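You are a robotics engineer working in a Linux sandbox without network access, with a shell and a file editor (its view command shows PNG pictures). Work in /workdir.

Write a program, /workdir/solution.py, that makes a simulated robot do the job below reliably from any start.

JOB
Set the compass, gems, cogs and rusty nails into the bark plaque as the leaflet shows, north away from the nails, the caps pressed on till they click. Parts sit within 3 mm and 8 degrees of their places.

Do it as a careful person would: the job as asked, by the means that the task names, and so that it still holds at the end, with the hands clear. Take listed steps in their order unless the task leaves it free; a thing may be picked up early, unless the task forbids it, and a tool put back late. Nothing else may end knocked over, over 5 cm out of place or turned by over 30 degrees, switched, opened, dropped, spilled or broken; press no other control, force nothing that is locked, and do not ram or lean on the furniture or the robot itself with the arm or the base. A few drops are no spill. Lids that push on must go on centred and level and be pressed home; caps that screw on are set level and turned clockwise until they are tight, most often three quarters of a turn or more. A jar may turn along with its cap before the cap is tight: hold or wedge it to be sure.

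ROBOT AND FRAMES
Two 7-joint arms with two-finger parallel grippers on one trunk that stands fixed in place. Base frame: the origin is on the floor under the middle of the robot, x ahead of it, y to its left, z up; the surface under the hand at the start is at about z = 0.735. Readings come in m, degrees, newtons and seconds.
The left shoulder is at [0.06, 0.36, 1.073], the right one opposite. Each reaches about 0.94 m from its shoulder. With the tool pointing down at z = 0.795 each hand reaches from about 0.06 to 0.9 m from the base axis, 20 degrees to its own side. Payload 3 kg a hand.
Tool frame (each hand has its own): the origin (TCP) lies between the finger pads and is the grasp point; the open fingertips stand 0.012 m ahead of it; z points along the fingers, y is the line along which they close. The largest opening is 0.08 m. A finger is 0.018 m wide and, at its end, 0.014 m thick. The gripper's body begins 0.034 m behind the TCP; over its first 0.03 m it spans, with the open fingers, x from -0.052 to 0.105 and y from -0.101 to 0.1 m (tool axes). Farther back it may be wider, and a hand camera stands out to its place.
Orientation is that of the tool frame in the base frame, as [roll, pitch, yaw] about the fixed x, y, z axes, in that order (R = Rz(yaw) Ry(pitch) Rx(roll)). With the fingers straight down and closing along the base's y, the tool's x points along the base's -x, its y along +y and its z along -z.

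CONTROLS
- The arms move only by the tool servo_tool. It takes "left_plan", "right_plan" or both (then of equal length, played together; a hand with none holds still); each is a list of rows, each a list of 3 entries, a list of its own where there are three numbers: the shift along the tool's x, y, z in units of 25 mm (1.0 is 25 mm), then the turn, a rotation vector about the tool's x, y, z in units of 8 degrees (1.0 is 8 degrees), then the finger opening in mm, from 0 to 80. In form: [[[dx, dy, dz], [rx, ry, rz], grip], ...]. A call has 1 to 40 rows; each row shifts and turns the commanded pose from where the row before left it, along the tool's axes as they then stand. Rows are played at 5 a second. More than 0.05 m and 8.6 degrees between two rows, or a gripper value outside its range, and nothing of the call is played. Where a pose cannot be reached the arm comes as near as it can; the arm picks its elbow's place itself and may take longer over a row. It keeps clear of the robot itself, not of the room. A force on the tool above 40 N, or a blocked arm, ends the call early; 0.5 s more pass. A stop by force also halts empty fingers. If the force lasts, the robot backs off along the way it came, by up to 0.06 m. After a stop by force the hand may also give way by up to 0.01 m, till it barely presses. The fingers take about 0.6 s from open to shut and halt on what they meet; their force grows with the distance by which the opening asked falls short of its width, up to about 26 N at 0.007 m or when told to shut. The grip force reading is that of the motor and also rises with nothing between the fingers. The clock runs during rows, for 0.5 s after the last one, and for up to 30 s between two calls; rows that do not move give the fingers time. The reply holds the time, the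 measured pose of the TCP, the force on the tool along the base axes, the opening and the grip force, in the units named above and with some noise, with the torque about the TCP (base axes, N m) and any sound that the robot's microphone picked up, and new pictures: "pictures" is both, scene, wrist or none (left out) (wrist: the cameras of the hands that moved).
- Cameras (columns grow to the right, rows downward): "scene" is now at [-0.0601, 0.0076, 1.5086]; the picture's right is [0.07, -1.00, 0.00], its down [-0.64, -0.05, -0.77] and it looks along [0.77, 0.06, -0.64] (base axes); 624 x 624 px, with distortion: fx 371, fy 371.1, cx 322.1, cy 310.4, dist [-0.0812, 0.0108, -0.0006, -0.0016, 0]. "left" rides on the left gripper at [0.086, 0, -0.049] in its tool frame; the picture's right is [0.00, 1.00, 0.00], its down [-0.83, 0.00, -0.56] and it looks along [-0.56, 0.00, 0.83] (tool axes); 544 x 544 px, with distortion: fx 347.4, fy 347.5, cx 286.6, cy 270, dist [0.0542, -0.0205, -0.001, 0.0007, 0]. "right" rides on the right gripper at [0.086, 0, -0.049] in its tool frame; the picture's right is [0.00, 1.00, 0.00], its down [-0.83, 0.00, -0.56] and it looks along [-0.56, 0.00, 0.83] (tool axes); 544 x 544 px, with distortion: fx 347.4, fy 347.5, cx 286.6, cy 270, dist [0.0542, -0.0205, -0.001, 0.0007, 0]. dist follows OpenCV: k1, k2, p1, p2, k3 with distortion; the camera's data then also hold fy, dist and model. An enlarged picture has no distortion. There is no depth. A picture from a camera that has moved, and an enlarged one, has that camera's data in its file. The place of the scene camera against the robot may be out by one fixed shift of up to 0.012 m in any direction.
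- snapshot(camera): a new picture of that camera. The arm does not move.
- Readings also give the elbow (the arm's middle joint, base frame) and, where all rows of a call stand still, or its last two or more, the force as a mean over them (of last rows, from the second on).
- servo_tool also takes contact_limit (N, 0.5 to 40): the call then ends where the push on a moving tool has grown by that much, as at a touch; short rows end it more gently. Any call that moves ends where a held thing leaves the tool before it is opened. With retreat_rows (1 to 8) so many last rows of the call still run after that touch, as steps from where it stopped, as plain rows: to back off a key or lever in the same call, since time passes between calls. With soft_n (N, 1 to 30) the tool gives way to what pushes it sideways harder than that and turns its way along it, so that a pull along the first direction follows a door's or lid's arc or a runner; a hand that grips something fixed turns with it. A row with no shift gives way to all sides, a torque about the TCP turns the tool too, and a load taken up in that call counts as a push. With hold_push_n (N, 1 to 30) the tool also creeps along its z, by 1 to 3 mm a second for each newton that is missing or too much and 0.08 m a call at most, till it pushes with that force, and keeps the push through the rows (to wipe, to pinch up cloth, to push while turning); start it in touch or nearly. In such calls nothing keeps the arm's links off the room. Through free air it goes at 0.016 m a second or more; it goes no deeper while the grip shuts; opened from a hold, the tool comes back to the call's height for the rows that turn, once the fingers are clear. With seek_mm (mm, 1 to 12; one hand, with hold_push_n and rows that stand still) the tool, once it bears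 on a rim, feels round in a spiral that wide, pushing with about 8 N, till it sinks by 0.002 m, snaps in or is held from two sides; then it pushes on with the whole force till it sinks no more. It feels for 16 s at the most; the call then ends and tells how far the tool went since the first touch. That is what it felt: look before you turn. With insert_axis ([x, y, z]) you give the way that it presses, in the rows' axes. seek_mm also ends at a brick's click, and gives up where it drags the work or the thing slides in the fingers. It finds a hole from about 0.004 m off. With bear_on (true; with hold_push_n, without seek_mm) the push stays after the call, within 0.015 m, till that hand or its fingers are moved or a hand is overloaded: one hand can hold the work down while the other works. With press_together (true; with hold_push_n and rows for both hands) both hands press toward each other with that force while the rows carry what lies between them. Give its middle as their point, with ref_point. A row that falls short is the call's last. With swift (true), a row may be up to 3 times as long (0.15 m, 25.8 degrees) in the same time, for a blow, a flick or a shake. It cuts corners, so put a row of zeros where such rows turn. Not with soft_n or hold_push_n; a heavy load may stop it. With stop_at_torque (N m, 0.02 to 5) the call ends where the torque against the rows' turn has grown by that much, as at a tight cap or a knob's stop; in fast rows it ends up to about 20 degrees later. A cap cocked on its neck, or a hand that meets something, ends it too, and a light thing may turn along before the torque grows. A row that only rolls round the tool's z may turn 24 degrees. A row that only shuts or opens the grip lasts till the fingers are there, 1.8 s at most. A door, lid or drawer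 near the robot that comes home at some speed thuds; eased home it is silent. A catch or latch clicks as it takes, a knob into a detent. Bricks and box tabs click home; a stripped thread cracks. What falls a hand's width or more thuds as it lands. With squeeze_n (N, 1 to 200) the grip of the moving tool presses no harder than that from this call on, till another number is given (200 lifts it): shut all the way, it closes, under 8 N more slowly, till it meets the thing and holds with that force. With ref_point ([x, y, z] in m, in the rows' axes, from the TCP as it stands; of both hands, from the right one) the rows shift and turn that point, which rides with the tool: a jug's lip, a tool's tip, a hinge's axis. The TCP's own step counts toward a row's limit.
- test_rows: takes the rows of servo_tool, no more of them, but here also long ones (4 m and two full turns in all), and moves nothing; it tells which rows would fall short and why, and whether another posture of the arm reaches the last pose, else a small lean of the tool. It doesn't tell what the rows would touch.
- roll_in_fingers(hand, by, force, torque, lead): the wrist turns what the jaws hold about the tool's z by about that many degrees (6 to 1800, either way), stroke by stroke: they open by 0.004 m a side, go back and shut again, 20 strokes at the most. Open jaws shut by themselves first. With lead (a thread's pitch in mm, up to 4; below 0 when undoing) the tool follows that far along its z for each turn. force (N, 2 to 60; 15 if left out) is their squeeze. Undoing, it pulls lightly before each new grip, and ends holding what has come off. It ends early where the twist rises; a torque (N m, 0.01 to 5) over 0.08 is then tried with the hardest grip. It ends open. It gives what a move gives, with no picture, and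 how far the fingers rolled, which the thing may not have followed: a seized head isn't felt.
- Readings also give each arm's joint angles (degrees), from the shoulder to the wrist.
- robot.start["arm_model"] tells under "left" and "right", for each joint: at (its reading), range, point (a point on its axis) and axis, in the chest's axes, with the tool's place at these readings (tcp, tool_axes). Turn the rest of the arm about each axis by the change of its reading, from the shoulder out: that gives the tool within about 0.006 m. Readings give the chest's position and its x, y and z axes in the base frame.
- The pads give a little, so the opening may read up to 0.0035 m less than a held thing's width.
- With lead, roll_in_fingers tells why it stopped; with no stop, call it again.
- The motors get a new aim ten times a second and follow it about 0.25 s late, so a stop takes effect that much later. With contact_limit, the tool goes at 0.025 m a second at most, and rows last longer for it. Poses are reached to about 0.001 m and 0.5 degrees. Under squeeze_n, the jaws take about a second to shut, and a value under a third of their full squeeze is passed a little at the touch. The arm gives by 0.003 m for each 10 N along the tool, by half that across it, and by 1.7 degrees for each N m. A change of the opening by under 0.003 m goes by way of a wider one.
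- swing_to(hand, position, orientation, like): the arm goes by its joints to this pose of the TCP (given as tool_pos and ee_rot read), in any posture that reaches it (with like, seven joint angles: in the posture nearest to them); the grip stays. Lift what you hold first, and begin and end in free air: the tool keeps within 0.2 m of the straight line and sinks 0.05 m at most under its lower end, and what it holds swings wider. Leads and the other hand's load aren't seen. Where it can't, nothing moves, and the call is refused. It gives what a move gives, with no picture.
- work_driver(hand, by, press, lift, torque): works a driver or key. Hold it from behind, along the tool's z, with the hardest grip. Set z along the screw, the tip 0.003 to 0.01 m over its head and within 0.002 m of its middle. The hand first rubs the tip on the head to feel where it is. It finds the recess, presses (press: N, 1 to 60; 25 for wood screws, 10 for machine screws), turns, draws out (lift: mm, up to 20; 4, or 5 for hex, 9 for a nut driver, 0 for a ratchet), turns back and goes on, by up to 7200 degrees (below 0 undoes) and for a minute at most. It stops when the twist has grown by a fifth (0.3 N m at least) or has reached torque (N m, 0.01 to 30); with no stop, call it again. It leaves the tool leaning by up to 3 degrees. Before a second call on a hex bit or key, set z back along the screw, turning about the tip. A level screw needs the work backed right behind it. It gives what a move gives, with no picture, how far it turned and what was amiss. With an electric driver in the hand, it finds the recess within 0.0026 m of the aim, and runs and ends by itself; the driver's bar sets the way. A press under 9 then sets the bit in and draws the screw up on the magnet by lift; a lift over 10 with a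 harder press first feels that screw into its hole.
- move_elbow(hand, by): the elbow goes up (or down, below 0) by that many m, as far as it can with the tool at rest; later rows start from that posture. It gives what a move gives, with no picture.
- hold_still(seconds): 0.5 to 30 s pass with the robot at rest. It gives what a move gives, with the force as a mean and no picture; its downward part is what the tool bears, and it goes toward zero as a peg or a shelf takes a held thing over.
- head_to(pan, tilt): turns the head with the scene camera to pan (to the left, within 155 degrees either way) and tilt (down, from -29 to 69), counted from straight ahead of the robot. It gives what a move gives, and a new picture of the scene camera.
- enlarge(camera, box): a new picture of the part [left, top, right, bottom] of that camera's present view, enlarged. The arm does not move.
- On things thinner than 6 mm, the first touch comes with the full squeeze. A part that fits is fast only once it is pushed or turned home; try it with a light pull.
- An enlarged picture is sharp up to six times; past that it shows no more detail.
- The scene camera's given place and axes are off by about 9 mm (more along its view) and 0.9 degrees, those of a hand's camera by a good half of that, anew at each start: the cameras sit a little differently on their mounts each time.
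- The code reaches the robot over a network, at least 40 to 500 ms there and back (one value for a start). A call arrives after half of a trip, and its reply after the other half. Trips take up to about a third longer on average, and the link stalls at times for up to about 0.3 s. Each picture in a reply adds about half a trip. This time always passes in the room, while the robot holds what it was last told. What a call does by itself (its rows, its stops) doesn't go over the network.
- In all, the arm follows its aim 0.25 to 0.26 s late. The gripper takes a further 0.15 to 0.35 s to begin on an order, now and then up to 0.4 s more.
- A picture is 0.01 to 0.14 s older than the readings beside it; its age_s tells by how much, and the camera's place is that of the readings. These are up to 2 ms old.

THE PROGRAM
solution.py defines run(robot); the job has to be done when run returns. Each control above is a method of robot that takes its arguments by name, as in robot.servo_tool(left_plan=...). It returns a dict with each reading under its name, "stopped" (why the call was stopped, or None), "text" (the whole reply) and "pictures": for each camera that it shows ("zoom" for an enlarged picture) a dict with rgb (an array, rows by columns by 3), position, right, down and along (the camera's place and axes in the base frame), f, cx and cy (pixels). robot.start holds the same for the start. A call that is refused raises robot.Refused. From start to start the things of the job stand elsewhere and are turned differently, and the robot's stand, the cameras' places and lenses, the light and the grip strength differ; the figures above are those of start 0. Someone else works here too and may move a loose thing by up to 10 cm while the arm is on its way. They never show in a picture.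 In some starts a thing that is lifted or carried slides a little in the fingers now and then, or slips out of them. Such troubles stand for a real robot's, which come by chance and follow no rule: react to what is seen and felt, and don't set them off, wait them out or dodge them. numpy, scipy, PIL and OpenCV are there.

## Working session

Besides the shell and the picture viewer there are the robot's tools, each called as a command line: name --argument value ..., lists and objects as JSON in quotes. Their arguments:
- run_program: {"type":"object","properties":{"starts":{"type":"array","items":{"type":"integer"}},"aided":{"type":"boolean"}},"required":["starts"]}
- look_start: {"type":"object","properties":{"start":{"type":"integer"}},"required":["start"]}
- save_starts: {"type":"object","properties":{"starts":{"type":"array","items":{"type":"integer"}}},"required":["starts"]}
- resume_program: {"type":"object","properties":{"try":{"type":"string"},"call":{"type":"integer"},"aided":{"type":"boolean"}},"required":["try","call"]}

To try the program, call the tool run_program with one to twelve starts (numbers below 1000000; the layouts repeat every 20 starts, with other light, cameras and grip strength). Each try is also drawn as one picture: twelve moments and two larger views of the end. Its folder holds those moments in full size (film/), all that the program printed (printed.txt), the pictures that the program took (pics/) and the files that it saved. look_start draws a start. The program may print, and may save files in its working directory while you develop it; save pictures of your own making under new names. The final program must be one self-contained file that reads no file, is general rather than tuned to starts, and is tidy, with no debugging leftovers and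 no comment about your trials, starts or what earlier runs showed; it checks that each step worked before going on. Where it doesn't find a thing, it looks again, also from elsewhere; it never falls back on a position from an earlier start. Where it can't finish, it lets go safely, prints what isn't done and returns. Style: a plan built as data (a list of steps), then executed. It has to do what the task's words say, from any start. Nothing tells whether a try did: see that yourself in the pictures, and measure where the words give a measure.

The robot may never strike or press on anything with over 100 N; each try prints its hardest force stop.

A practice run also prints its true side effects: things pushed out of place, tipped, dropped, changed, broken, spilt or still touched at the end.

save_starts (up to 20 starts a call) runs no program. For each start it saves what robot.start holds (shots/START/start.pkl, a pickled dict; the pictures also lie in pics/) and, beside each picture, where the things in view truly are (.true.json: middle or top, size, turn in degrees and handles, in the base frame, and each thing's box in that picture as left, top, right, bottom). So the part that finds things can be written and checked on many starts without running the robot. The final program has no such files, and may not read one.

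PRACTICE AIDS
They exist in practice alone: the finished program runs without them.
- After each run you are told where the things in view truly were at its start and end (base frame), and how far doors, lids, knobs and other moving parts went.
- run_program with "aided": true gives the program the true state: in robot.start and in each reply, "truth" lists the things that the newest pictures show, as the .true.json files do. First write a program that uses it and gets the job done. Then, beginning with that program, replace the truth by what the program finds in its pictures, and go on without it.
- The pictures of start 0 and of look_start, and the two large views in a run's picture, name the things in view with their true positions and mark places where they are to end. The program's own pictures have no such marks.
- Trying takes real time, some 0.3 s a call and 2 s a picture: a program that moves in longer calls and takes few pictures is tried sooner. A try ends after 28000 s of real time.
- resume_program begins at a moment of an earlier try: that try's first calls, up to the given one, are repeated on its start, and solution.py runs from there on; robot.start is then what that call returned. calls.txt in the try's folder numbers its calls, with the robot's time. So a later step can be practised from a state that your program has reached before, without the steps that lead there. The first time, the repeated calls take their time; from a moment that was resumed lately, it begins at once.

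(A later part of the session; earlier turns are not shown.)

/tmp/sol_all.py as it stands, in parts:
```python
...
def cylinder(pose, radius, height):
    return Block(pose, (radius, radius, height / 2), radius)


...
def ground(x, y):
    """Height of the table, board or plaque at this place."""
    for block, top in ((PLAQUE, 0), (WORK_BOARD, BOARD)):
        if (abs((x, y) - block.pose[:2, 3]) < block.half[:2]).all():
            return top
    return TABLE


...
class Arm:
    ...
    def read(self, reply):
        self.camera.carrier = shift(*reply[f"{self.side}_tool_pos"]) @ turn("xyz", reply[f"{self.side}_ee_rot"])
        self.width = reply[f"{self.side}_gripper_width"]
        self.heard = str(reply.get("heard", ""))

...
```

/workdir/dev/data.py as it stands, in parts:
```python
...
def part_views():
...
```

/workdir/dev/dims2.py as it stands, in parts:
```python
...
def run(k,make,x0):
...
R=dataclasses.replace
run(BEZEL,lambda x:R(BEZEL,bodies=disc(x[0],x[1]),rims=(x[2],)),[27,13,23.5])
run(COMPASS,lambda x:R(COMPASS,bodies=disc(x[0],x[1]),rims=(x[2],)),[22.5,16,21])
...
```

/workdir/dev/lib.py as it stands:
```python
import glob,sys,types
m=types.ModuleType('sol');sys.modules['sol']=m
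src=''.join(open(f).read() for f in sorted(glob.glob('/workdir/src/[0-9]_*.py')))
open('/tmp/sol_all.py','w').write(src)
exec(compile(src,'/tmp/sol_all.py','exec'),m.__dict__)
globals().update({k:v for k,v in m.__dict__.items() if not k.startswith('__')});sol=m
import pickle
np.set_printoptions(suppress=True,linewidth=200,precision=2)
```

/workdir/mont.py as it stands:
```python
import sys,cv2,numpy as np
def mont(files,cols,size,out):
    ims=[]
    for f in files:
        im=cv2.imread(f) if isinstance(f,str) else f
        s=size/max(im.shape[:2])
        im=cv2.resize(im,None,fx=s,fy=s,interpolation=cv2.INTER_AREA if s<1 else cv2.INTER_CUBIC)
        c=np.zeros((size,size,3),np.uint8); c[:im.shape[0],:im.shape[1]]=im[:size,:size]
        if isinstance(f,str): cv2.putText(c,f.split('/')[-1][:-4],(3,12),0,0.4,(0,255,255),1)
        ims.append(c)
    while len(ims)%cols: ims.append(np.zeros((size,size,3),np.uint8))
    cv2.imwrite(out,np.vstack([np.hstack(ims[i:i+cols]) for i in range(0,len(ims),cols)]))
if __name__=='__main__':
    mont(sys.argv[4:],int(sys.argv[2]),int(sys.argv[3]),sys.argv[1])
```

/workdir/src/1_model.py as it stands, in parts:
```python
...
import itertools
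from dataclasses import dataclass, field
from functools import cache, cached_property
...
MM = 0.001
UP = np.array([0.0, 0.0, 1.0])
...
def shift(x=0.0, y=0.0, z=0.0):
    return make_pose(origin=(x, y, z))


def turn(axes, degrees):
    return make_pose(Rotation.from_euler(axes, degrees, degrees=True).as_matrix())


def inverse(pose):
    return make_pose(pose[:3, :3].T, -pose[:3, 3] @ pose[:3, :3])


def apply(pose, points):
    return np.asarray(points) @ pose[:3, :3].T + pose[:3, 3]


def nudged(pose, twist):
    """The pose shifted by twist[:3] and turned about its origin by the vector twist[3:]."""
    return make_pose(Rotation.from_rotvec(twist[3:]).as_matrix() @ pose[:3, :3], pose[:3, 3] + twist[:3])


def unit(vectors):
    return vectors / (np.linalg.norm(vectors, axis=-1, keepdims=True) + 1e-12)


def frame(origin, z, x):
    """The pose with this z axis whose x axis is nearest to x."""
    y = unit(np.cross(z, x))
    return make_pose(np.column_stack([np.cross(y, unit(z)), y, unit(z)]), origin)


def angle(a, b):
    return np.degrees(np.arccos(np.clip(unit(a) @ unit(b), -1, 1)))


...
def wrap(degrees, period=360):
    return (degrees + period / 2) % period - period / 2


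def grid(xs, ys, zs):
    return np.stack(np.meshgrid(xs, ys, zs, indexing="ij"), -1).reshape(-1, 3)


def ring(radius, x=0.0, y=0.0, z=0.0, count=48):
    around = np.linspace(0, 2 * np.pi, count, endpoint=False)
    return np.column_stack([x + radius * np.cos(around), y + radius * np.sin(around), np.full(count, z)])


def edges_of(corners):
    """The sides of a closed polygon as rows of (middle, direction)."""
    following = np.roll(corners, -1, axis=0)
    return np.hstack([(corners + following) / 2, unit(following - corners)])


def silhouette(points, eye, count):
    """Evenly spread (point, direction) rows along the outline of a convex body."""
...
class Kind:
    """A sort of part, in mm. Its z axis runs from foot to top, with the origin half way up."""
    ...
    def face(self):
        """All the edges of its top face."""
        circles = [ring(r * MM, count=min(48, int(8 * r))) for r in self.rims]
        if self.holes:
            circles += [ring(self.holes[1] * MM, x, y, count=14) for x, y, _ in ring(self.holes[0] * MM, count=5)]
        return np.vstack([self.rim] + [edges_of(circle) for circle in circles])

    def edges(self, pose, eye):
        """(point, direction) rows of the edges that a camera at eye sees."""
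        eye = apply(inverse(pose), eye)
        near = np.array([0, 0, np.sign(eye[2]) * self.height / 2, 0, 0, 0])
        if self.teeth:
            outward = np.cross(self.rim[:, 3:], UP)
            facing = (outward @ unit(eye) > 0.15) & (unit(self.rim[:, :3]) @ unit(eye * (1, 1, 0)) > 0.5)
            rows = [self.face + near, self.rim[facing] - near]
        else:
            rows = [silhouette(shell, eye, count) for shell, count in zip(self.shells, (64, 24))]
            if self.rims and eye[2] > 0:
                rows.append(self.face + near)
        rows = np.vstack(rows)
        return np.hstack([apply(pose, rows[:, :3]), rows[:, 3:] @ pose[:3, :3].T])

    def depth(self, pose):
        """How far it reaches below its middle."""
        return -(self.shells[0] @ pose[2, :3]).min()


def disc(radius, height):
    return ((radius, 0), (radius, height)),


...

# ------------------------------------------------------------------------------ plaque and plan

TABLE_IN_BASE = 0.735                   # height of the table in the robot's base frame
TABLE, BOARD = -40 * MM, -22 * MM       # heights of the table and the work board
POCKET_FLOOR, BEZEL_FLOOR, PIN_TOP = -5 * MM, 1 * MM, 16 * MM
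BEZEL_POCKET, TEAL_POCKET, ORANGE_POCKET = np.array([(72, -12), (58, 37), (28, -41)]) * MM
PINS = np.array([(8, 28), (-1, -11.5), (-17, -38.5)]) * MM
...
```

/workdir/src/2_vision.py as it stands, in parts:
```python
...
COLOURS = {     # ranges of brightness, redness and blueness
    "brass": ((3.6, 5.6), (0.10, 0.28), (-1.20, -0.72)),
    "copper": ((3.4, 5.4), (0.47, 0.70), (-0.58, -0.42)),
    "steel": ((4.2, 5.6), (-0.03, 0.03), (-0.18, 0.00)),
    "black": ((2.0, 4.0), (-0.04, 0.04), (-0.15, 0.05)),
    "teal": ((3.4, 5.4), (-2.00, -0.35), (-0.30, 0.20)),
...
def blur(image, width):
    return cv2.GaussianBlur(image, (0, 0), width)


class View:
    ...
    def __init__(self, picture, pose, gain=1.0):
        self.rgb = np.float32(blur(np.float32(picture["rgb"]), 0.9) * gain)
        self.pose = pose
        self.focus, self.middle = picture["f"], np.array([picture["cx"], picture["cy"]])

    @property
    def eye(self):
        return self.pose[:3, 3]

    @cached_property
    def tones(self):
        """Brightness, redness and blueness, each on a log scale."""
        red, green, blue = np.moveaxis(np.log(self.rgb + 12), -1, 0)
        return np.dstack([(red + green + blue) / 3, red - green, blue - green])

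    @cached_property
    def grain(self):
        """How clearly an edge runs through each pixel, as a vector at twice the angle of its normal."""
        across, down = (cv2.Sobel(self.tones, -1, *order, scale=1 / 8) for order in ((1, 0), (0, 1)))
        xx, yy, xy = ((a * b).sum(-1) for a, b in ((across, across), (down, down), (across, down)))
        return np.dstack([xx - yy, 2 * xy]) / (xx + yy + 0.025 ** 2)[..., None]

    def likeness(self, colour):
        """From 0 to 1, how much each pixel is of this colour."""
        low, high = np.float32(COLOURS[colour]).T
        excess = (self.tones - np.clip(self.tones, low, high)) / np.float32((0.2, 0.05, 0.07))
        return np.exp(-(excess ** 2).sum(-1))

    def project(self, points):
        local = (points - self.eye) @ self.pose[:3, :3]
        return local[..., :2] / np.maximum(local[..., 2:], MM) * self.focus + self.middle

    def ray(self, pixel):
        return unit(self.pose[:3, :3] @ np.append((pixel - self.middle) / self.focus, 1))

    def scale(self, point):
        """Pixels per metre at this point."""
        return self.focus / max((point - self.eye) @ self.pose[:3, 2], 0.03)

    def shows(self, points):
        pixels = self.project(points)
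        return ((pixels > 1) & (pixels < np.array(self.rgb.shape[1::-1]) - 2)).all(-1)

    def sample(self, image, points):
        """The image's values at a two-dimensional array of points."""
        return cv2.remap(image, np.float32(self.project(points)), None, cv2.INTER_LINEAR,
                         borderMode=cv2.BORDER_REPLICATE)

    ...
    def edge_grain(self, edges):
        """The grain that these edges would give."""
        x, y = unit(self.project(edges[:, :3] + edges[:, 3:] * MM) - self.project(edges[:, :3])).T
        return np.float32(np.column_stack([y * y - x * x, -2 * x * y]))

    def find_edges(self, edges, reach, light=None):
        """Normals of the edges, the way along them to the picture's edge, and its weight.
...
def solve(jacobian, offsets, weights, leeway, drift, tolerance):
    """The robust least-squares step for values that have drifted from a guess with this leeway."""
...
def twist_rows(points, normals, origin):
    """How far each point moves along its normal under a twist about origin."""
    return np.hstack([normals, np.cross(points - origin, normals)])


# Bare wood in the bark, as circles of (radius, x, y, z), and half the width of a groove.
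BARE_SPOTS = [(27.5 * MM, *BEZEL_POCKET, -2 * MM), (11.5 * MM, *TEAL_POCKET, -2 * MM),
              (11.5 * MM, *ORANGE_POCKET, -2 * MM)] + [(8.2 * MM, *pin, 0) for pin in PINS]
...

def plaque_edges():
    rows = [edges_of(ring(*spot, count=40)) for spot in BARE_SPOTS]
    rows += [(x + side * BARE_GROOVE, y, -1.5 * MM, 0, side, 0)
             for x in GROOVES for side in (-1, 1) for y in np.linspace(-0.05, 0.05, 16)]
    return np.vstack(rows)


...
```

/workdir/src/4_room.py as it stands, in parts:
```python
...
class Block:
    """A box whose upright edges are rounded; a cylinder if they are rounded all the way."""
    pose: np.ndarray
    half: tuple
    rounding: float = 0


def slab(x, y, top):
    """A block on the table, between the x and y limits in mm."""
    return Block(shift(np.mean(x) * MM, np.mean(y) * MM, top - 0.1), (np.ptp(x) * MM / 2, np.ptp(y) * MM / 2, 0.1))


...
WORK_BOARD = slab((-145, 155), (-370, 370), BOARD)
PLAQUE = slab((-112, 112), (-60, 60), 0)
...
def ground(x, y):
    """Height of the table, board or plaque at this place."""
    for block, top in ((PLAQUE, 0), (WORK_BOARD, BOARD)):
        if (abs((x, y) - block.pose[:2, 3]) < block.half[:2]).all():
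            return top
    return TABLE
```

```bash
cd /workdir && python3 - <<'E'
s=open('src/2_vision.py').read()
a=s.index('BARE_SPOTS = ');b=s.index('def plaque_edges')
s=s[:a]+'''BARE_SPOTS = [(27.8 * MM, *BEZEL_POCKET, -2.9 * MM), (11.7 * MM, *TEAL_POCKET, -2.9 * MM),
              (11.7 * MM, *ORANGE_POCKET, -2.9 * MM)] + [(8.7 * MM, *pin, -0.7 * MM) for pin in PINS]
BARE_GROOVE = 3.8 * MM


'''+s[b:]
s=s.replace("y, -1.5 * MM, 0, side, 0)","y, -2.5 * MM, 0, side, 0)")
open('src/2_vision.py','w').write(s)
s=open('src/1_model.py').read()
a=s.index('def disc(');b=s.index('# ------------------------------------------------------------------------------ plaque and plan')
s=s[:a]+'''def disc(radius, height, bevel=0.0):
    return ((radius - bevel, 0), (radius, bevel), (radius, height)),


def dome(radius, shoulder, height, bevel=0.0):
    arc = np.linspace(0.2, np.pi / 2, 8)
    crown = zip(radius * np.cos(arc), shoulder + (height - shoulder) * np.sin(arc))
    return (*disc(radius, shoulder, bevel)[0], *crown),


BEZEL = Kind("brass bezel", "brass", disc(27.1, 13, 1.2), bite=0.7, rims=(23.3,))
COMPASS = Kind("compass", "black", disc(22.3, 16, 0.8), bite=0.2, period=360, rims=(21,))
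TEAL_GEM = Kind("teal gem", "teal", dome(10.8, 11.6, 17.9, 0.8), bite=3.2, domed=True)
ORANGE_GEM = replace(TEAL_GEM, name="orange gem", colour="orange")
LARGE_COG = Kind("large cog", "brass", disc(22, 8), bite=2.7, period=360, rims=(2.9,), teeth=14, root=19,
                 holes=(12.1, 3.25))
MEDIUM_COG = Kind("medium cog", "copper", disc(17, 8), bite=2.7, period=360, rims=(2.9,), teeth=11, root=14,
                  holes=(9.35, 2.5))
SMALL_COG = Kind("small cog", "steel", disc(12.9, 8), bite=2.7, period=40, rims=(3,), teeth=9, root=9.9)
CAP = Kind("cap", "black", dome(7.35, 10.4, 12.8), bite=4.4, domed=True)
NAIL = Kind("nail", "rust", (((3, 2), (3, 138.4), (0.3, 150)), ((5.7, 0), (5.7, 1.8))), bite=3.5)

'''+s[b:]
s=s.replace("from dataclasses import dataclass, field","from dataclasses import dataclass, field, replace")
s=s.replace('''    @cached_property
    def shells(self):''','''    @cached_property
    def plain(self):
        """The same without the holes in its face."""
        return replace(self, holes=()) if self.holes else self

    @cached_property
    def shells(self):''')
open('src/1_model.py','w').write(s)
E
cat > src/3_find.py <<'E'


# ------------------------------------------------------------------------------- finding parts

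@dataclass(eq=False)
class Part:
    kind: Kind
    pose: np.ndarray
    score: float = 0        # how well the pictures agree with this pose, from 0 to 1

    @property
    def middle(self):
        return self.pose[:3, 3]

    @property
    def tilt(self):
        """Degrees by which it leans away from the attitude that it is to end in."""
        return abs(angle(self.pose[:3, 2], UP) - (90 if self.kind is NAIL else 0))

    @property
    def block(self):
        return cylinder(self.pose, self.kind.radius, self.kind.height)


def leeway(shift_mm, tilt, spin):
    """How far a pose may be off, from mm and degrees."""
    return np.append(np.broadcast_to(shift_mm, 3) * MM, np.radians([tilt, tilt, spin]))


def fineness(view, pose):
    """How closely this view tells where an edge lies."""
    return max(0.4 * MM, 1.2 / view.scale(pose[:3, 3]))


def refine(kind, pose, views, doubt):
    """Moves the pose until the part's edges lie on those in the views."""
    drift = np.zeros(6)
    for reach in np.array([2.5, 2, 2, 1.5, 1.2, 1, 0.8]) * MM:
        equations = []
        for view in views:
            edges = kind.edges(pose, view.eye)
            normals, offsets, weights = view.find_edges(edges, max(reach, 2 * fineness(view, pose)))
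            equations.append(np.column_stack([twist_rows(edges[:, :3], normals, pose[:3, 3]), offsets, weights]))
        table = np.vstack(equations)
        step = solve(table[:, :6], table[:, 6], table[:, 7], doubt, drift, reach / 4)
        drift += step
        pose = nudged(pose, step)
    return pose


def agreement(kind, pose, views):
    """The share of the part's edges that show where this pose has them, less for a wrong colour."""
    shares = []
    for view in views:
        edges, fine = kind.edges(pose, view.eye), fineness(view, pose)
        _, offsets, weights = view.find_edges(edges, 2 * fine)
        along = (view.sample(view.grain, edges[None, :, :3])[0] * view.edge_grain(edges)).sum(1)
        found = (weights > 0) * np.exp(-(offsets / fine) ** 2) * np.clip(2 * along, 0, 1)
        inside = pose[:3, 3] + (edges[:64, :3] - pose[:3, 3]) * np.array([0.4, 0.6, 0.8])[:, None, None]
        shares.append(found.mean() * min(view.sample(view.likeness(kind.colour), inside).mean() / 0.3, 1))
    return np.mean(shares)


def scan(kind, poses, offsets, views, keep):
    """The best few of the poses, each moved by the offset at which its edges follow the views' grain."""
    totals = np.zeros((len(poses), len(offsets)))
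    for view in views:
        grain = blur(view.grain, 0.7 * MM * view.scale(poses[0][:3, 3]))
        steps = np.float32(offsets @ view.pose[:3, :3]).T[:, None]
        for total, pose in zip(totals, poses):
            edges = kind.edges(pose, view.eye)
            x, y, z = np.float32(apply(inverse(view.pose), edges[:, :3])).T[..., None] + steps
            zoom, (column, row) = np.float32(view.focus) / z, np.float32(view.middle)
            seen = cv2.remap(grain, x * zoom + column, y * zoom + row, cv2.INTER_NEAREST)
            total += (seen @ view.edge_grain(edges)[..., None]).mean(0)[:, 0]
    return [shift(*offsets[totals[k].argmax()]) @ poses[k] for k in np.argsort(-totals.max(1))[:keep]]


def with_spin(kind, pose, views):
    """The pose turned about its axis to fit a cog's holes or the compass's red north."""
    if kind.holes:
        return max((pose @ turn("z", 360 * k / kind.teeth) for k in range(kind.teeth)),
                   key=lambda turned: agreement(kind, turned, views))
    if kind is COMPASS:
        view = max(views, key=lambda view: unit(view.eye - pose[:3, 3]) @ pose[:3, 2])
        dial = np.array([ring(radius * MM, z=6.2 * MM, count=180) for radius in range(4, 18)])
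        redness = np.clip(view.sample(view.tones, apply(pose, dial))[..., 1] - 0.25, 0, 0.3)
        x, y, _ = np.tensordot(redness * np.arange(4, 18)[:, None], dial)
        return pose @ turn("z", np.degrees(np.arctan2(-x, y)))
    return pose


def best_fit(kind, poses, offsets, views, doubt, keep):
    fits = [refine(kind.plain, pose, views, doubt) for pose in scan(kind.plain, poses, offsets, views, keep)]
    pose = with_spin(kind, max(fits, key=lambda fit: agreement(kind.plain, fit, views)), views)
    if kind.holes:
        pose = refine(kind, pose, views, doubt)
    return Part(kind, pose, agreement(kind, pose, views))


def phases(kind, count):
    return [turn("z", 360 * k / count / kind.teeth) for k in range(count)] if kind.teeth else [np.eye(4)]


@cache
def attitudes(kind, tumbled):
    """The ways in which a part may stand or, if it has tumbled, lean or lie."""
    if kind is NAIL:
        slopes = (-18, -12, -6, 6, 12, 18) if tumbled else (0,)
        return [turn("ZY", (heading, 90 + slope)) for heading in range(0, 360, 2) for slope in slopes]
    if not tumbled:
        return phases(kind, 6)
    count = 150 if kind.domed else 300
    z, around = np.linspace(-0.999, 0.999, count), np.arange(count) * 2.39996
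    axes = np.column_stack([np.sqrt(1 - z * z) * np.cos(around), np.sqrt(1 - z * z) * np.sin(around), z])
    return [frame((0, 0, 0), axis, UP) @ phase for axis in axes for phase in phases(kind, 4)
            if axis[2] > -0.05 or not kind.teeth]


def resting_fit(kind, views, guess, span, tumbled):
    """The best fit for a part that rests within span of the first view's ray through guess."""
    view, poses = views[0], []
    levels = {ground(x, y) for x, y, _ in ring(span + kind.size, *guess, count=12)} | {ground(*guess[:2])}
    for level in levels | ({RACK_TOP} if kind is NAIL else set()):
        for attitude in attitudes(kind, tumbled):
            poses.append(shift(*view.meets(guess, level + kind.depth(attitude))) @ attitude)
    steps = np.arange(-span, span + MM, 1.5 * MM)
    offsets = grid(steps, steps, 0)
    colour = blur(view.likeness(kind.colour), 0.5 * kind.radius * view.scale(guess))
    colour = view.sample(colour, (guess + offsets)[None])[0]
    doubt = leeway((4, 4, 1), 8, 8) if tumbled else leeway((4, 4, 0.6), 1, 8)
    return best_fit(kind, poses, offsets[colour >= 0.6 * colour.max()], views, doubt, 10 if tumbled else 4)


def identify(kind, views, guess, span, thorough=False):
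    """The likeliest pose of a part near guess."""
    level = resting_fit(kind, views, guess, span, False)
    if level.score > 0.72 and not thorough:
        return level
    tumbled = resting_fit(kind, views, guess, span, True)
    return tumbled if tumbled.tilt > (2 if kind is NAIL else 12) and tumbled.score > level.score + 0.05 else level


def spot(kind, view, middle, radius):
    """(strength, place) of the patches round middle that have this part's colour and size."""
    cell, z = 1.5 * MM, BOARD + min(kind.radius * 4, kind.height / 2)
    xs, ys = (np.arange(centre - radius, centre + radius, cell) for centre in middle[:2])
    places = grid(xs, ys, z).reshape(len(xs), len(ys), 3)
    size, smooth = kind.radius / cell, 0.5 * cell * view.scale(middle)
    colour = view.sample(blur(view.likeness(kind.colour), smooth), places) * view.shows(places)
    if kind is NAIL:
        bars = (cv2.warpAffine(np.pad(np.full((3, 99), 1 / 297), ((48, 48), (0, 0))),
                               cv2.getRotationMatrix2D((49, 49), heading, 1), (99, 99)) for heading in range(0, 180, 3))
        ridges = colour - blur(colour, 3 * size)
        strength = np.max([cv2.filter2D(ridges, -1, bar) for bar in bars], axis=0)
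    else:
        grain = np.dstack([view.grain, np.linalg.norm(view.grain, axis=-1)])
        grain = blur(view.sample(blur(grain, smooth), places), 0.8 * size)
        roundness = np.minimum((grain[..., 2] - np.linalg.norm(grain[..., :2], axis=-1)) / 0.3, 1)
        strength = roundness * (blur(colour, 0.5 * size) - 0.6 * blur(colour, 1.6 * size))
    strength *= view.shows(places) & (places[..., 0] < BACK_LIMIT) & (abs(places[..., 1]) < SIDE_LIMIT)
    peaks = (strength == ndimage.maximum_filter(strength, 9)) & (strength > 0.08)
    return list(zip(strength[peaks], places[peaks]))
E
python3 - <<'E'
s=open('/workdir/src/2_vision.py').read()
s=s.replace('''    def ray(self, pixel):
        return unit(self.pose[:3, :3] @ np.append((pixel - self.middle) / self.focus, 1))
''','''    def meets(self, point, z):
        """Where the ray through this point is at height z."""
        return self.eye + (point - self.eye) * (z - self.eye[2]) / (point[2] - self.eye[2])
''')
s=s.replace('''        low, high = np.float32(COLOURS[colour]).T
        excess = (self.tones - np.clip(self.tones, low, high)) / np.float32((0.2, 0.05, 0.07))
        return np.exp(-(excess ** 2).sum(-1))
''','''        if colour not in self.likenesses:
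            low, high = np.float32(COLOURS[colour]).T
            excess = (self.tones - np.clip(self.tones, low, high)) / np.float32((0.2, 0.05, 0.07))
            self.likenesses[colour] = np.exp(-np.minimum((excess ** 2).sum(-1), 20))
        return self.likenesses[colour]
''').replace('''        self.pose = pose
        self.focus''','''        self.pose, self.likenesses = pose, {}
        self.focus''')
open('/workdir/src/2_vision.py','w').write(s)
s=open('/workdir/src/1_model.py').read()
s=s.replace('''TABLE, BOARD = -40 * MM, -22 * MM       # heights of the table and the work board
''','''TABLE, BOARD, RACK_TOP = -40 * MM, -22 * MM, -10 * MM
BACK_LIMIT, SIDE_LIMIT = 0.19, 0.41     # beyond them stand the leaflet, a basket and a pile of shirts
''')
open('/workdir/src/1_model.py','w').write(s)
E
cd dev && cat >> data.py <<'E'
def draw(v,part,r=None,size=300,text=''):
    r=r or part.kind.size+0.01
    c=v.project(part.middle);h=r*v.scale(part.middle);s=size/2/h
    M=np.float32([[s,0,size/2-s*c[0]],[0,s,size/2-s*c[1]]])
    im=cv2.warpAffine(np.clip(v.rgb*1.2,0,255).astype(np.uint8)[...,::-1],M,(size,size),flags=cv2.INTER_CUBIC)
    for x,y in v.project(part.kind.edges(part.pose,v.eye)[:,:3])*s+M[:,2]: cv2.circle(im,(round(x),round(y)),1,(255,0,255),-1)
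    cv2.putText(im,text,(3,16),0,.55,(0,255,255),1);return im
E
cat > tclose.py <<'E'
from data import *
import time
rng=np.random.default_rng(0);P=part_views();ims=[];from collections import defaultdict
S=defaultdict(list)
for p in P:
    k=p['kind'];vs=[view(v) for v in p['vs']];t0=time.time()
    g=p['c']+rng.uniform(-1,1,3)*(.008,.008,.004)
    a=identify(k,vs[:1],g,.021);t1=time.time()-t0
    b=identify(k,vs,a.middle,.006,True) if len(vs)>1 else a
    e=(b.middle-p['c'])/MM;ye=wrap(np.degrees(np.arctan2(b.pose[1,0],b.pose[0,0]))-p['t']['yaw'],k.period) if k.period else 0
    bad=abs(b.tilt-p['t']['tilt'])>6 or np.linalg.norm(e)>2 or abs(ye)>3 or b.score<.6 or abs(a.tilt-b.tilt)>10
    if not bad: S[k.name].append([*e,ye,b.score,t1])
    if bad or p['t']['tilt']:
        print(p['run'],k.name,'T',p['t']['tilt'],'1v: %.2f t%.0f'%(a.score,a.tilt),'2v: %.2f t%.0f'%(b.score,b.tilt),e,'yaw %.1f'%ye,'%.1fs'%t1,'BAD' if bad else '')
        if bad: ims+=[draw(v,b,text=p['run']) for v in vs]
for k,v in S.items(): print(k,len(v),np.mean(v,0),np.std(v,0),'min',np.min(v,0)[4].round(2))
if ims: mont(ims[:24],6,250,'/tmp/a.png')
E
time python3 tclose.py
```

```text
4 compass T 0 1v: 0.80 t175 2v: 0.80 t175 [0.68 0.13 0.16] yaw 119.6 0.6s BAD
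4 cap T 118 1v: 0.76 t141 2v: 0.72 t114 [ 0.02 -1.11  1.15] yaw 0.0 0.3s BAD
6 medium cog T 43 1v: 0.18 t0 2v: 0.88 t43 [ 0.74 -0.53  0.59] yaw 0.2 1.7s BAD
6 compass T 42 1v: 0.55 t137 2v: 0.30 t138 [0.85 0.73 0.44] yaw -147.7 0.8s BAD
6 cap T 89 1v: 0.73 t166 2v: 0.58 t129 [-0.12  0.54  1.64] yaw 0.0 0.3s BAD
0 compass T 0 1v: 0.82 t175 2v: 0.82 t175 [0.17 0.51 0.12] yaw -116.8 1.0s BAD
0 brass bezel T 37 1v: 0.94 t142 2v: 0.79 t142 [-0.01 -0.52  0.63] yaw 0.0 1.3s BAD
0 large cog T 35 1v: 0.47 t62 2v: 0.23 t29 [ 1.91 -1.12 -3.  ] yaw 67.6 2.3s BAD
1 compass T 0 1v: 0.74 t174 2v: 0.74 t174 [-0.52  0.07  1.5 ] yaw -105.2 0.9s BAD
2 compass T 0 1v: 0.73 t176 2v: 0.73 t176 [-0.22  0.41  0.77] yaw -166.8 1.5s BAD
2 brass bezel T 36 1v: 0.90 t37 2v: 0.80 t143 [ 0.51 -0.68  1.44] yaw 0.0 1.7s BAD
7 compass T 0 1v: 0.77 t175 2v: 0.77 t175 [0.44 0.22 0.34] yaw -91.0 1.7s BAD
7 teal gem T 90 1v: 0.84 t96 2v: 0.83 t91 [ 0.04 -0.18  0.33] yaw 0.0 0.3s 
9 compass T 0 1v: 0.74 t105 2v: 0.74 t105 [-0.36 -0.43 -2.29] yaw -131.4 1.4s BAD
9 small cog T 90 1v: 0.83 t61 2v: 0.45 t62 [-7.16 29.16  1.78] yaw 17.9 2.6s BAD
12 compass T 0 1v: 0.80 t175 2v: 0.80 t175 [-0.12  0.62 -0.05] yaw 168.2 0.7s BAD
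12 cap T 115 1v: 0.69 t62 2v: 0.63 t108 [0.04 0.22 0.54] yaw 0.0 0.4s BAD
13 compass T 0 1v: 0.79 t175 2v: 0.79 t175 [-0.82 -0.    0.42] yaw 120.0 0.9s BAD
15 compass T 0 1v: 0.80 t175 2v: 0.80 t175 [-0.94  0.31  0.07] yaw 92.1 0.8s BAD
15 teal gem T 128 1v: 0.79 t53 2v: 0.85 t127 [0.62 0.48 0.73] yaw 0.0 0.5s BAD
15 brass bezel T 39 1v: 0.89 t40 2v: 0.76 t140 [-0.74 -0.94  0.94] yaw 0.0 1.9s BAD
16 compass T 0 1v: 0.79 t173 2v: 0.79 t173 [-0.06  0.01  2.02] yaw -130.0 0.9s BAD
16 cap T 90 1v: 0.76 t86 2v: 0.76 t86 [0.64 0.2  1.19] yaw 0.0 0.4s 
17 orange gem T 90 1v: 0.92 t91 2v: 0.90 t91 [-0.23 -0.62  0.53] yaw 0.0 0.3s 
medium cog 12 [ 0.18  0.31  0.33 -0.02  0.96  0.14] [0.52 0.3  0.11 0.26 0.02 0.02] min 0.93
small cog 12 [ 0.18  0.38  0.05 -0.03  0.82  0.11] [0.64 0.26 0.23 0.31 0.06 0.02] min 0.75
brass bezel 10 [ 0.2   0.53 -0.49  0.    0.87  0.11] [0.59 0.3  0.18 0.   0.02 0.02] min 0.83
cap 36 [0.19 0.03 0.05 0.   0.79 0.09] [0.34 0.24 0.35 0.   0.04 0.06] min 0.69
large cog 12 [-0.01  0.1   0.44  0.25  0.94  0.16] [0.47 0.15 0.15 0.3  0.02 0.02] min 0.89
nail 13 [-0.43 -0.33  0.04  0.    0.83  0.54] [0.3  0.34 0.07 0.   0.02 0.1 ] min 0.78
teal gem 12 [0.09 0.06 0.63 0.   0.81 0.1 ] [0.22 0.17 0.26 0.   0.02 0.06] min 0.78
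orange gem 13 [ 0.08 -0.    0.6   0.    0.85  0.1 ] [0.3  0.25 0.17 0.   0.04 0.06] min 0.79
compass 2 [-0.65  0.22 -0.8  -0.21  0.81  0.11] [0.3  0.28 0.01 1.31 0.   0.  ] min 0.81
real	1m27.144s
user	1m27.171s
sys	0m0.787s
```

View /tmp/a.png

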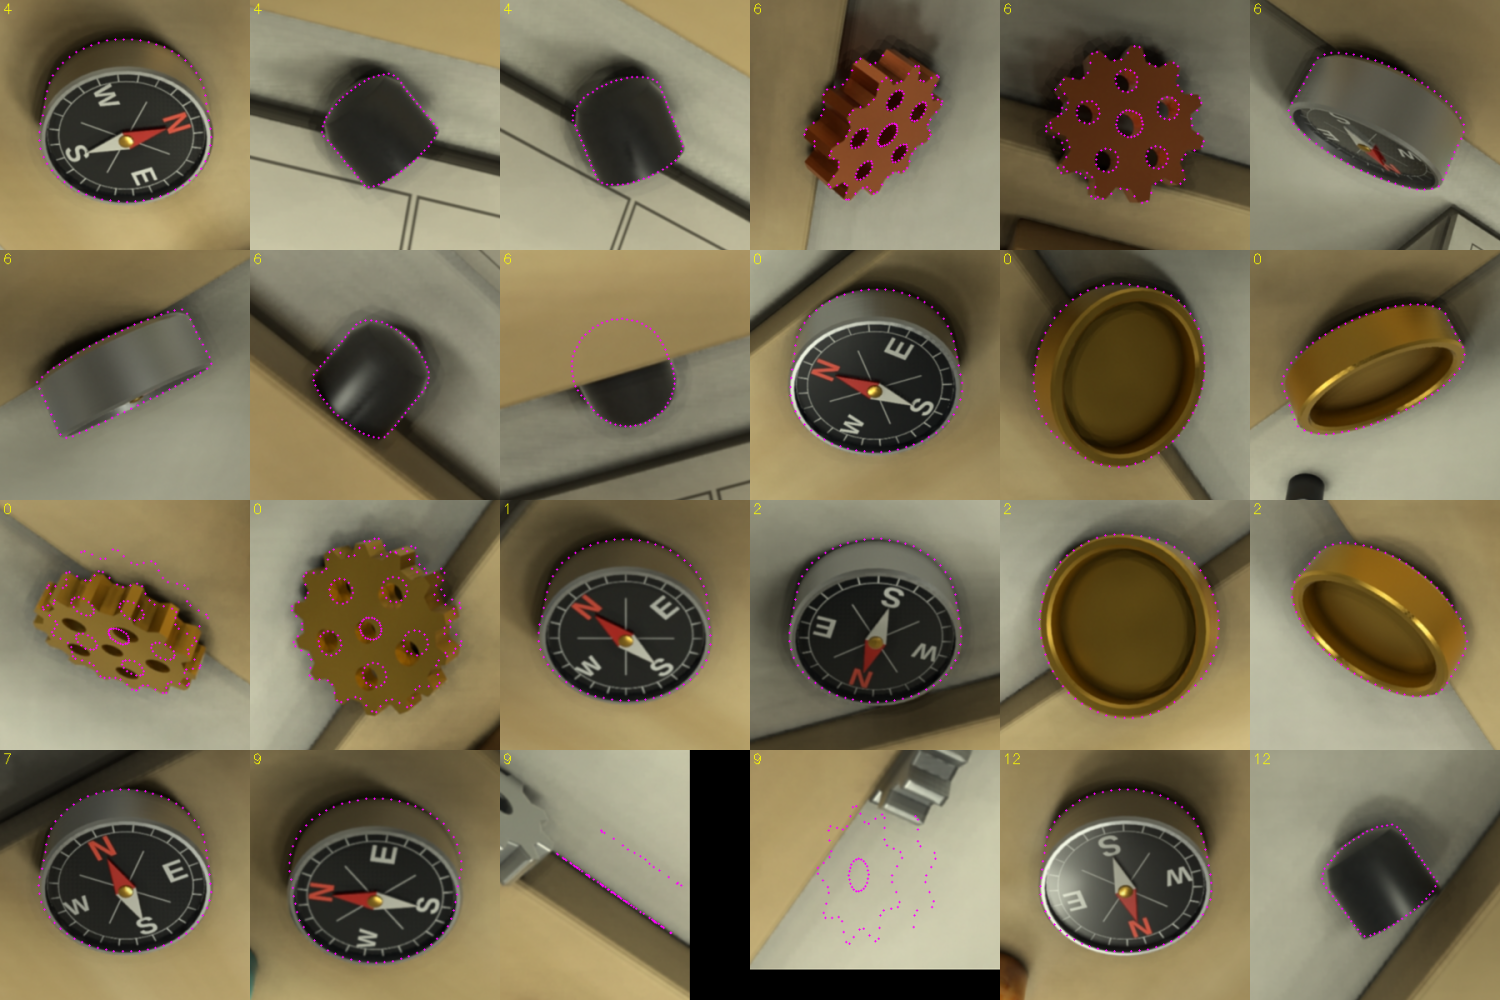

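```bash
cd /workdir && python3 - <<'E'
s=open('src/1_model.py').read()
a=s.index('        eye = apply(inverse(pose), eye)');b=s.index('        rows = np.vstack(rows)\n        return np.hstack([apply(pose')
s=s[:a]+'''        eye = apply(inverse(pose), eye)
        toward = unit(eye)
        near = np.array([0, 0, np.sign(eye[2]) * self.height / 2, 0, 0, 0])
        rows = [] if self.teeth else [silhouette(shell, eye, count) for shell, count in zip(self.shells, (64, 24))]
        if self.rims:
            rows.append(self.face[::1 if abs(toward[2]) > 0.35 else 5] + near)
        if self.teeth:
            front = self.rim[unit(self.rim[:, :3]) @ unit(eye * (1, 1, 0)) > 0.4]
            rows.append(front[np.cross(front[:, 3:], UP) @ toward > 0.15] - near)
            ridges = self.corners[np.isin(np.arange(len(self.corners)) % 6, (1, 3))]
            ridges = ridges[unit(ridges) @ unit(eye * (1, 1, 0)) > 0]
            rows += [np.hstack([ridges, np.tile(UP, (len(ridges), 1))]) + near * share
                     for share in ((0,) if abs(toward[2]) > 0.7 else (-0.6, 0, 0.6)) if abs(toward[2]) < 0.93]
'''+s[b:]
a=s.index('''    @cached_property
    def rim(self):''');b=s.index('''    @cached_property
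    def face(self):''')
s=s[:a]+'''    @cached_property
    def corners(self):
        """The outline of a flat face."""
        if not self.teeth:
            return ring(self.radius)
        along = np.add.outer(np.arange(self.teeth), (-0.02, 0.18, 0.3, 0.42, 0.62, 0.8)).ravel()
        around = along * 2 * np.pi / self.teeth
        radii = np.tile([self.root * MM] + [self.radius] * 3 + [self.root * MM] * 2, self.teeth)
        return np.column_stack([radii * np.cos(around), radii * np.sin(around), 0 * radii])

    @cached_property
    def rim(self):
        return edges_of(self.corners)

'''+s[b:]
open('src/1_model.py','w').write(s)
s=open('src/3_find.py').read()
s=s.replace('''def refine(''','''def visible_edges(kind, pose, view):
    """The edges that neither board nor plaque hides, and their share of all."""
    edges = kind.edges(pose, view.eye)
    seen = view.shows(edges[:, :3])
    for block, top in ((WORK_BOARD, BOARD), (PLAQUE, 0)):
        if (below := edges[:, 2] < top - 2 * MM).any():
            seen &= ~(below & block.covers(view.meets(edges[:, :3], top - MM)))
    return (edges[seen] if seen.sum() > 8 else edges), seen.mean()


def refine(''')
s=s.replace('''            edges = kind.edges(pose, view.eye)
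            normals, offsets''','''            edges, _ = visible_edges(kind, pose, view)
            normals, offsets''')
a=s.index('    shares = []');b=s.index('def scan(')
s=s[:a]+'''    shares, weights = [], []
    for view in views:
        (edges, visible), fine = visible_edges(kind, pose, view), fineness(view, pose)
        _, offsets, sharp = view.find_edges(edges, 2 * fine)
        along = (view.sample(view.grain, edges[None, :, :3])[0] * view.edge_grain(edges)).sum(1)
        found = (sharp > 0) * np.exp(-(offsets / fine) ** 2) * np.clip(2 * along, 0, 1)
        middle = edges[:, :3].mean(0)
        inside = middle + (edges[:, :3] - middle) * np.array([0.3, 0.55, 0.8])[:, None, None]
        shares.append(found.mean() * min(view.sample(view.likeness(kind.colour), inside).mean() / 0.3, 1))
        weights.append(visible)
    return np.dot(shares, weights) / max(sum(weights), 0.5)


'''+s[b:]
s=s.replace("if axis[2] > -0.05 or not kind.teeth]","if axis[2] > -0.05 or kind.domed]")
open('src/3_find.py','w').write(s)
s=open('src/2_vision.py').read()
s=s.replace('''    def meets(self, point, z):
        """Where the ray through this point is at height z."""
        return self.eye + (point - self.eye) * (z - self.eye[2]) / (point[2] - self.eye[2])''','''    def meets(self, points, z):
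        """Where the rays through these points are at height z."""
        return self.eye + (points - self.eye) * (z - self.eye[2]) / (points[..., 2:] - self.eye[2])''')
open('src/2_vision.py','w').write(s)
s=open('src/4_room.py').read()
s=s.replace('''    rounding: float = 0

''','''    rounding: float = 0

    def covers(self, points):
        """Whether the points lie over or under it, if it stands square."""
        return (abs(np.asarray(points)[..., :2] - self.pose[:2, 3]) < self.half[:2]).all(-1)

''',1)
a=s.index('    for block, top in ((PLAQUE, 0)')
s=s[:a]+'''    return 0 if PLAQUE.covers((x, y)) else BOARD if WORK_BOARD.covers((x, y)) else TABLE
'''
open('src/4_room.py','w').write(s)
s=open('dev/tclose.py').read()
s=s.replace("for p in P:\n","for p in P:\n    if len(sys.argv)>1 and not (p['t']['tilt'] or p['kind'] in (COMPASS,)): continue\n").replace("identify(k,vs,a.middle,.006,True)","identify(k,vs,g,.021,True)")
open('dev/tclose.py','w').write(s)
E
cd dev; time python3 tclose.py t
```

```text
4 compass T 0 1v: 0.68 t2 2v: 0.68 t2 [ 0.75  0.53 -1.25] yaw -3.0 0.7s BAD
4 cap T 118 1v: 0.74 t126 2v: 0.71 t113 [ 0.3  -0.95  0.81] yaw 0.0 0.5s BAD
6 medium cog T 43 1v: 0.96 t43 2v: 0.88 t43 [ 0.75 -0.51  0.61] yaw 0.4 1.7s 
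6 compass T 42 1v: 0.74 t42 2v: 0.42 t42 [0.76 0.66 0.32] yaw 1.4 0.8s BAD
6 cap T 89 1v: 0.83 t157 2v: 0.77 t129 [-0.12  0.55  1.64] yaw 0.0 0.3s BAD
0 compass T 0 1v: 0.66 t2 2v: 0.66 t2 [ 0.05  0.71 -1.06] yaw 3.5 0.8s BAD
0 brass bezel T 37 1v: 0.89 t38 2v: 0.67 t38 [ 0.72 -0.91  0.06] yaw 0.0 0.9s 
0 large cog T 35 1v: 0.89 t35 2v: 0.73 t36 [0.38 0.35 1.44] yaw -0.7 2.9s 
2 compass T 0 1v: 0.58 t3 2v: 0.58 t3 [ 0.02  0.24 -0.37] yaw 3.0 1.0s BAD
2 brass bezel T 36 1v: 0.90 t37 2v: 0.67 t35 [ 1.5  -0.81 -0.03] yaw 0.0 1.0s 
7 teal gem T 90 1v: 0.85 t96 2v: 0.85 t91 [ 0.03 -0.18  0.33] yaw 0.0 0.3s 
9 compass T 0 1v: 0.65 t2 2v: 0.65 t2 [ 0.97  0.57 -1.08] yaw 4.4 1.0s BAD
9 small cog T 90 1v: 0.81 t90 2v: 0.67 t90 [-0.37  0.47  0.9 ] yaw -0.3 1.8s 
12 cap T 115 1v: 0.72 t133 2v: 0.75 t117 [ 0.94 -0.05  0.73] yaw 0.0 0.4s BAD
15 teal gem T 128 1v: 0.79 t52 2v: 0.85 t127 [0.62 0.48 0.74] yaw 0.0 0.5s BAD
15 brass bezel T 39 1v: 0.89 t39 2v: 0.68 t41 [ 0.3  -0.95 -0.37] yaw 0.0 1.2s 
16 compass T 0 1v: 0.58 t3 2v: 0.58 t3 [ 0.47 -0.15 -0.29] yaw 5.8 0.6s BAD
16 cap T 90 1v: 0.73 t84 2v: 0.76 t86 [0.63 0.2  1.19] yaw 0.0 0.4s 
17 orange gem T 90 1v: 0.92 t91 2v: 0.90 t91 [-0.23 -0.62  0.5 ] yaw 0.0 0.3s 
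medium cog 1 [ 0.75 -0.51  0.61  0.41  0.88  1.73] [0. 0. 0. 0. 0. 0.] min 0.88
brass bezel 3 [ 0.84 -0.89 -0.11  0.    0.67  1.03] [0.5  0.06 0.18 0.   0.01 0.14] min 0.67
large cog 1 [ 0.38  0.35  1.44 -0.73  0.73  2.86] [0. 0. 0. 0. 0. 0.] min 0.73
compass 7 [-0.38  0.45 -0.94 -0.34  0.71  0.59] [0.63 0.29 0.15 0.98 0.07 0.35] min 0.63
teal gem 1 [ 0.03 -0.18  0.33  0.    0.85  0.3 ] [0. 0. 0. 0. 0. 0.] min 0.85
small cog 1 [-0.37  0.47  0.9  -0.29  0.67  1.79] [0. 0. 0. 0. 0. 0.] min 0.67
cap 1 [0.63 0.2  1.19 0.   0.76 0.41] [0. 0. 0. 0. 0. 0.] min 0.76
orange gem 1 [-0.23 -0.62  0.5   0.    0.9   0.33] [0. 0. 0. 0. 0. 0.] min 0.9
real	0m49.233s
user	0m49.386s
sys	0m0.780s
```

View /tmp/a.png

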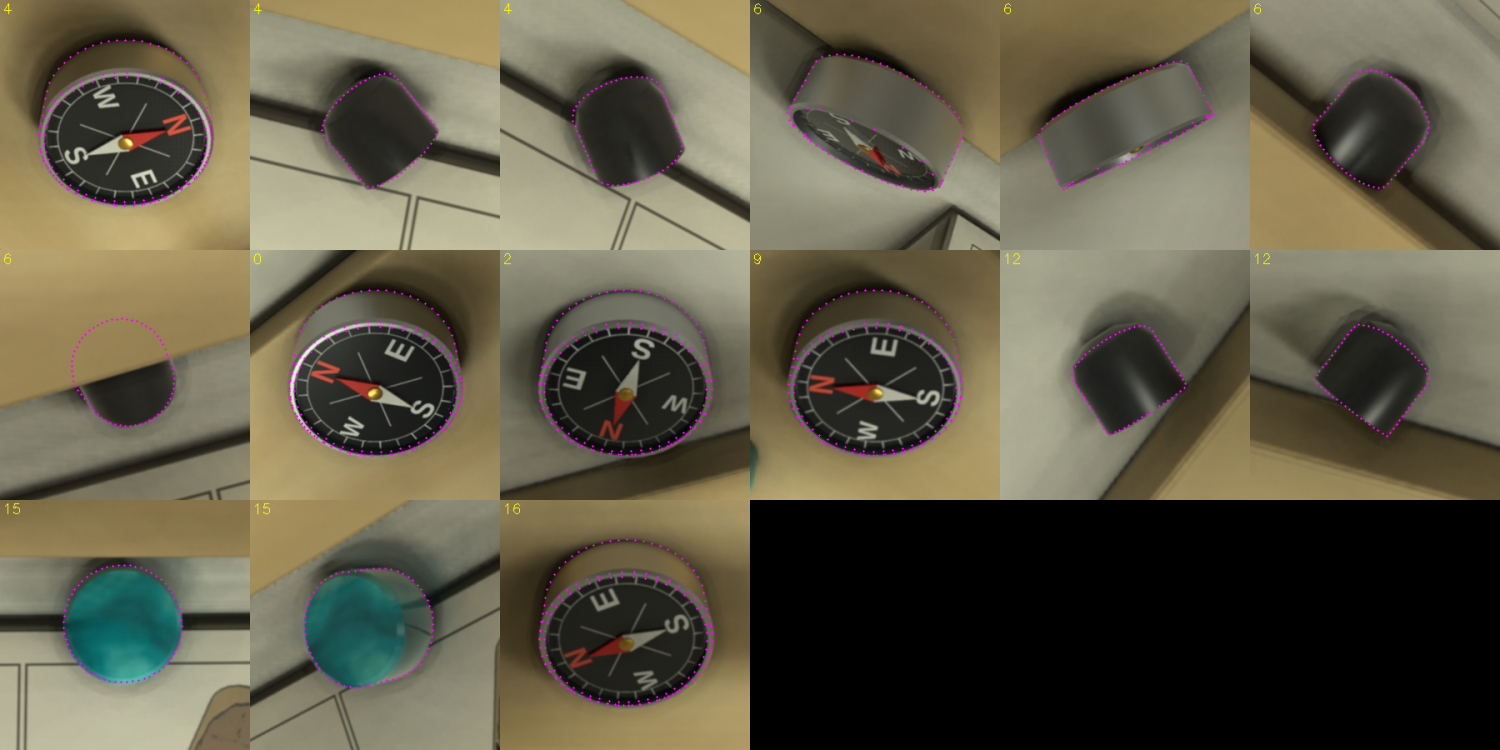

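```bash
cd /workdir && python3 - <<'E'
s=open('src/1_model.py').read()
s=s.replace("        return np.vstack([self.rim] + [edges_of(circle) for circle in circles])","        return np.vstack([edges_of(outline) for outline in circles + [self.corners] * (self.teeth > 0)])")
s=s.replace("count=min(48, int(8 * r))","count=min(64, int(8 * r))")
open('src/1_model.py','w').write(s)
s=open('src/3_find.py').read()
a=s.index("        dial = np.array");b=s.index("        return pose @ turn(\"z\", np.degrees(np.arctan2(-x, y)))")
s=s[:a]+'''        dial = np.array([ring(radius * MM, z=6.5 * MM, count=120) for radius in np.sqrt(np.linspace(1, 90, 30))])
        light, redness, _ = view.sample(view.tones, apply(pose, dial)).reshape(-1, 3).T
        red = np.clip(redness - 0.2, 1e-6, 0.25)
        white = np.clip(light - np.median(light) - 0.25 - 5 * abs(redness), 1e-6, 0.25)
        x, y, _ = (red / red.sum() - white / white.sum()) @ dial.reshape(-1, 3)
'''+s[b:]
open('src/3_find.py','w').write(s)
s=open('dev/dims2.py').read()
s=s[:s.index('run(BEZEL')]+'''run(BEZEL,lambda x:R(BEZEL,bodies=(((x[0]-x[1],0),(x[0],x[1]),(x[0],13-x[3]),(x[0]-x[3],13)),),rims=(x[2],)),[27.1,1,23.3,.5])
run(COMPASS,lambda x:R(COMPASS,bodies=(((x[0]-x[1],0),(x[0],x[1]),(x[0],16-x[3]),(x[0]-x[3],16)),),rims=(x[2],)),[22.3,.8,21,.5])
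run(COMPASS,lambda x:R(COMPASS,bodies=disc(x[0],x[1]),rims=(x[2],)),[22.5,16,21])
'''
open('dev/dims3.py','w').write(s)
E
cd dev; python3 dims3.py; time python3 tclose.py t | grep "compass\|bezel"
```

```text
brass bezel [27.08  2.35 23.15 -0.15] err med [ 0.3   0.39 -0.33] agree [0.92 0.92 0.92 0.95 0.94 0.89 0.96 0.91 0.92 0.92]
compass [22.64  1.34 20.82  2.05] err med [ 0.14  0.55 -0.31] agree [0.91 0.89 0.85 0.82 0.88 0.85 0.89 0.87 0.89 0.88 0.82 0.85]
compass [22.21 15.74 20.88] err med [ 0.18  0.67 -0.47] agree [0.86 0.87 0.85 0.76 0.86 0.86 0.88 0.87 0.87 0.84 0.85 0.87]
6 compass T 42 1v: 0.71 t42 2v: 0.41 t42 [0.87 0.61 0.19] yaw 16.0 0.6s BAD
0 brass bezel T 37 1v: 0.88 t37 2v: 0.67 t36 [ 1.04 -0.48 -0.7 ] yaw 0.0 1.0s 
2 brass bezel T 36 1v: 0.92 t36 2v: 0.72 t35 [ 1.62 -0.79 -0.13] yaw 0.0 1.2s 
15 brass bezel T 39 1v: 0.91 t39 2v: 0.64 t40 [ 0.04 -0.77  0.13] yaw 0.0 1.0s 
compass 12 [ 0.07  0.44 -0.55  0.04  0.82  0.1 ] [0.77 0.28 0.2  1.25 0.03 0.01] min 0.79
brass bezel 3 [ 0.9  -0.68 -0.23  0.    0.68  1.06] [0.65 0.14 0.34 0.   0.03 0.08] min 0.64
real	0m37.240s
user	0m37.034s
sys	0m0.396s
```

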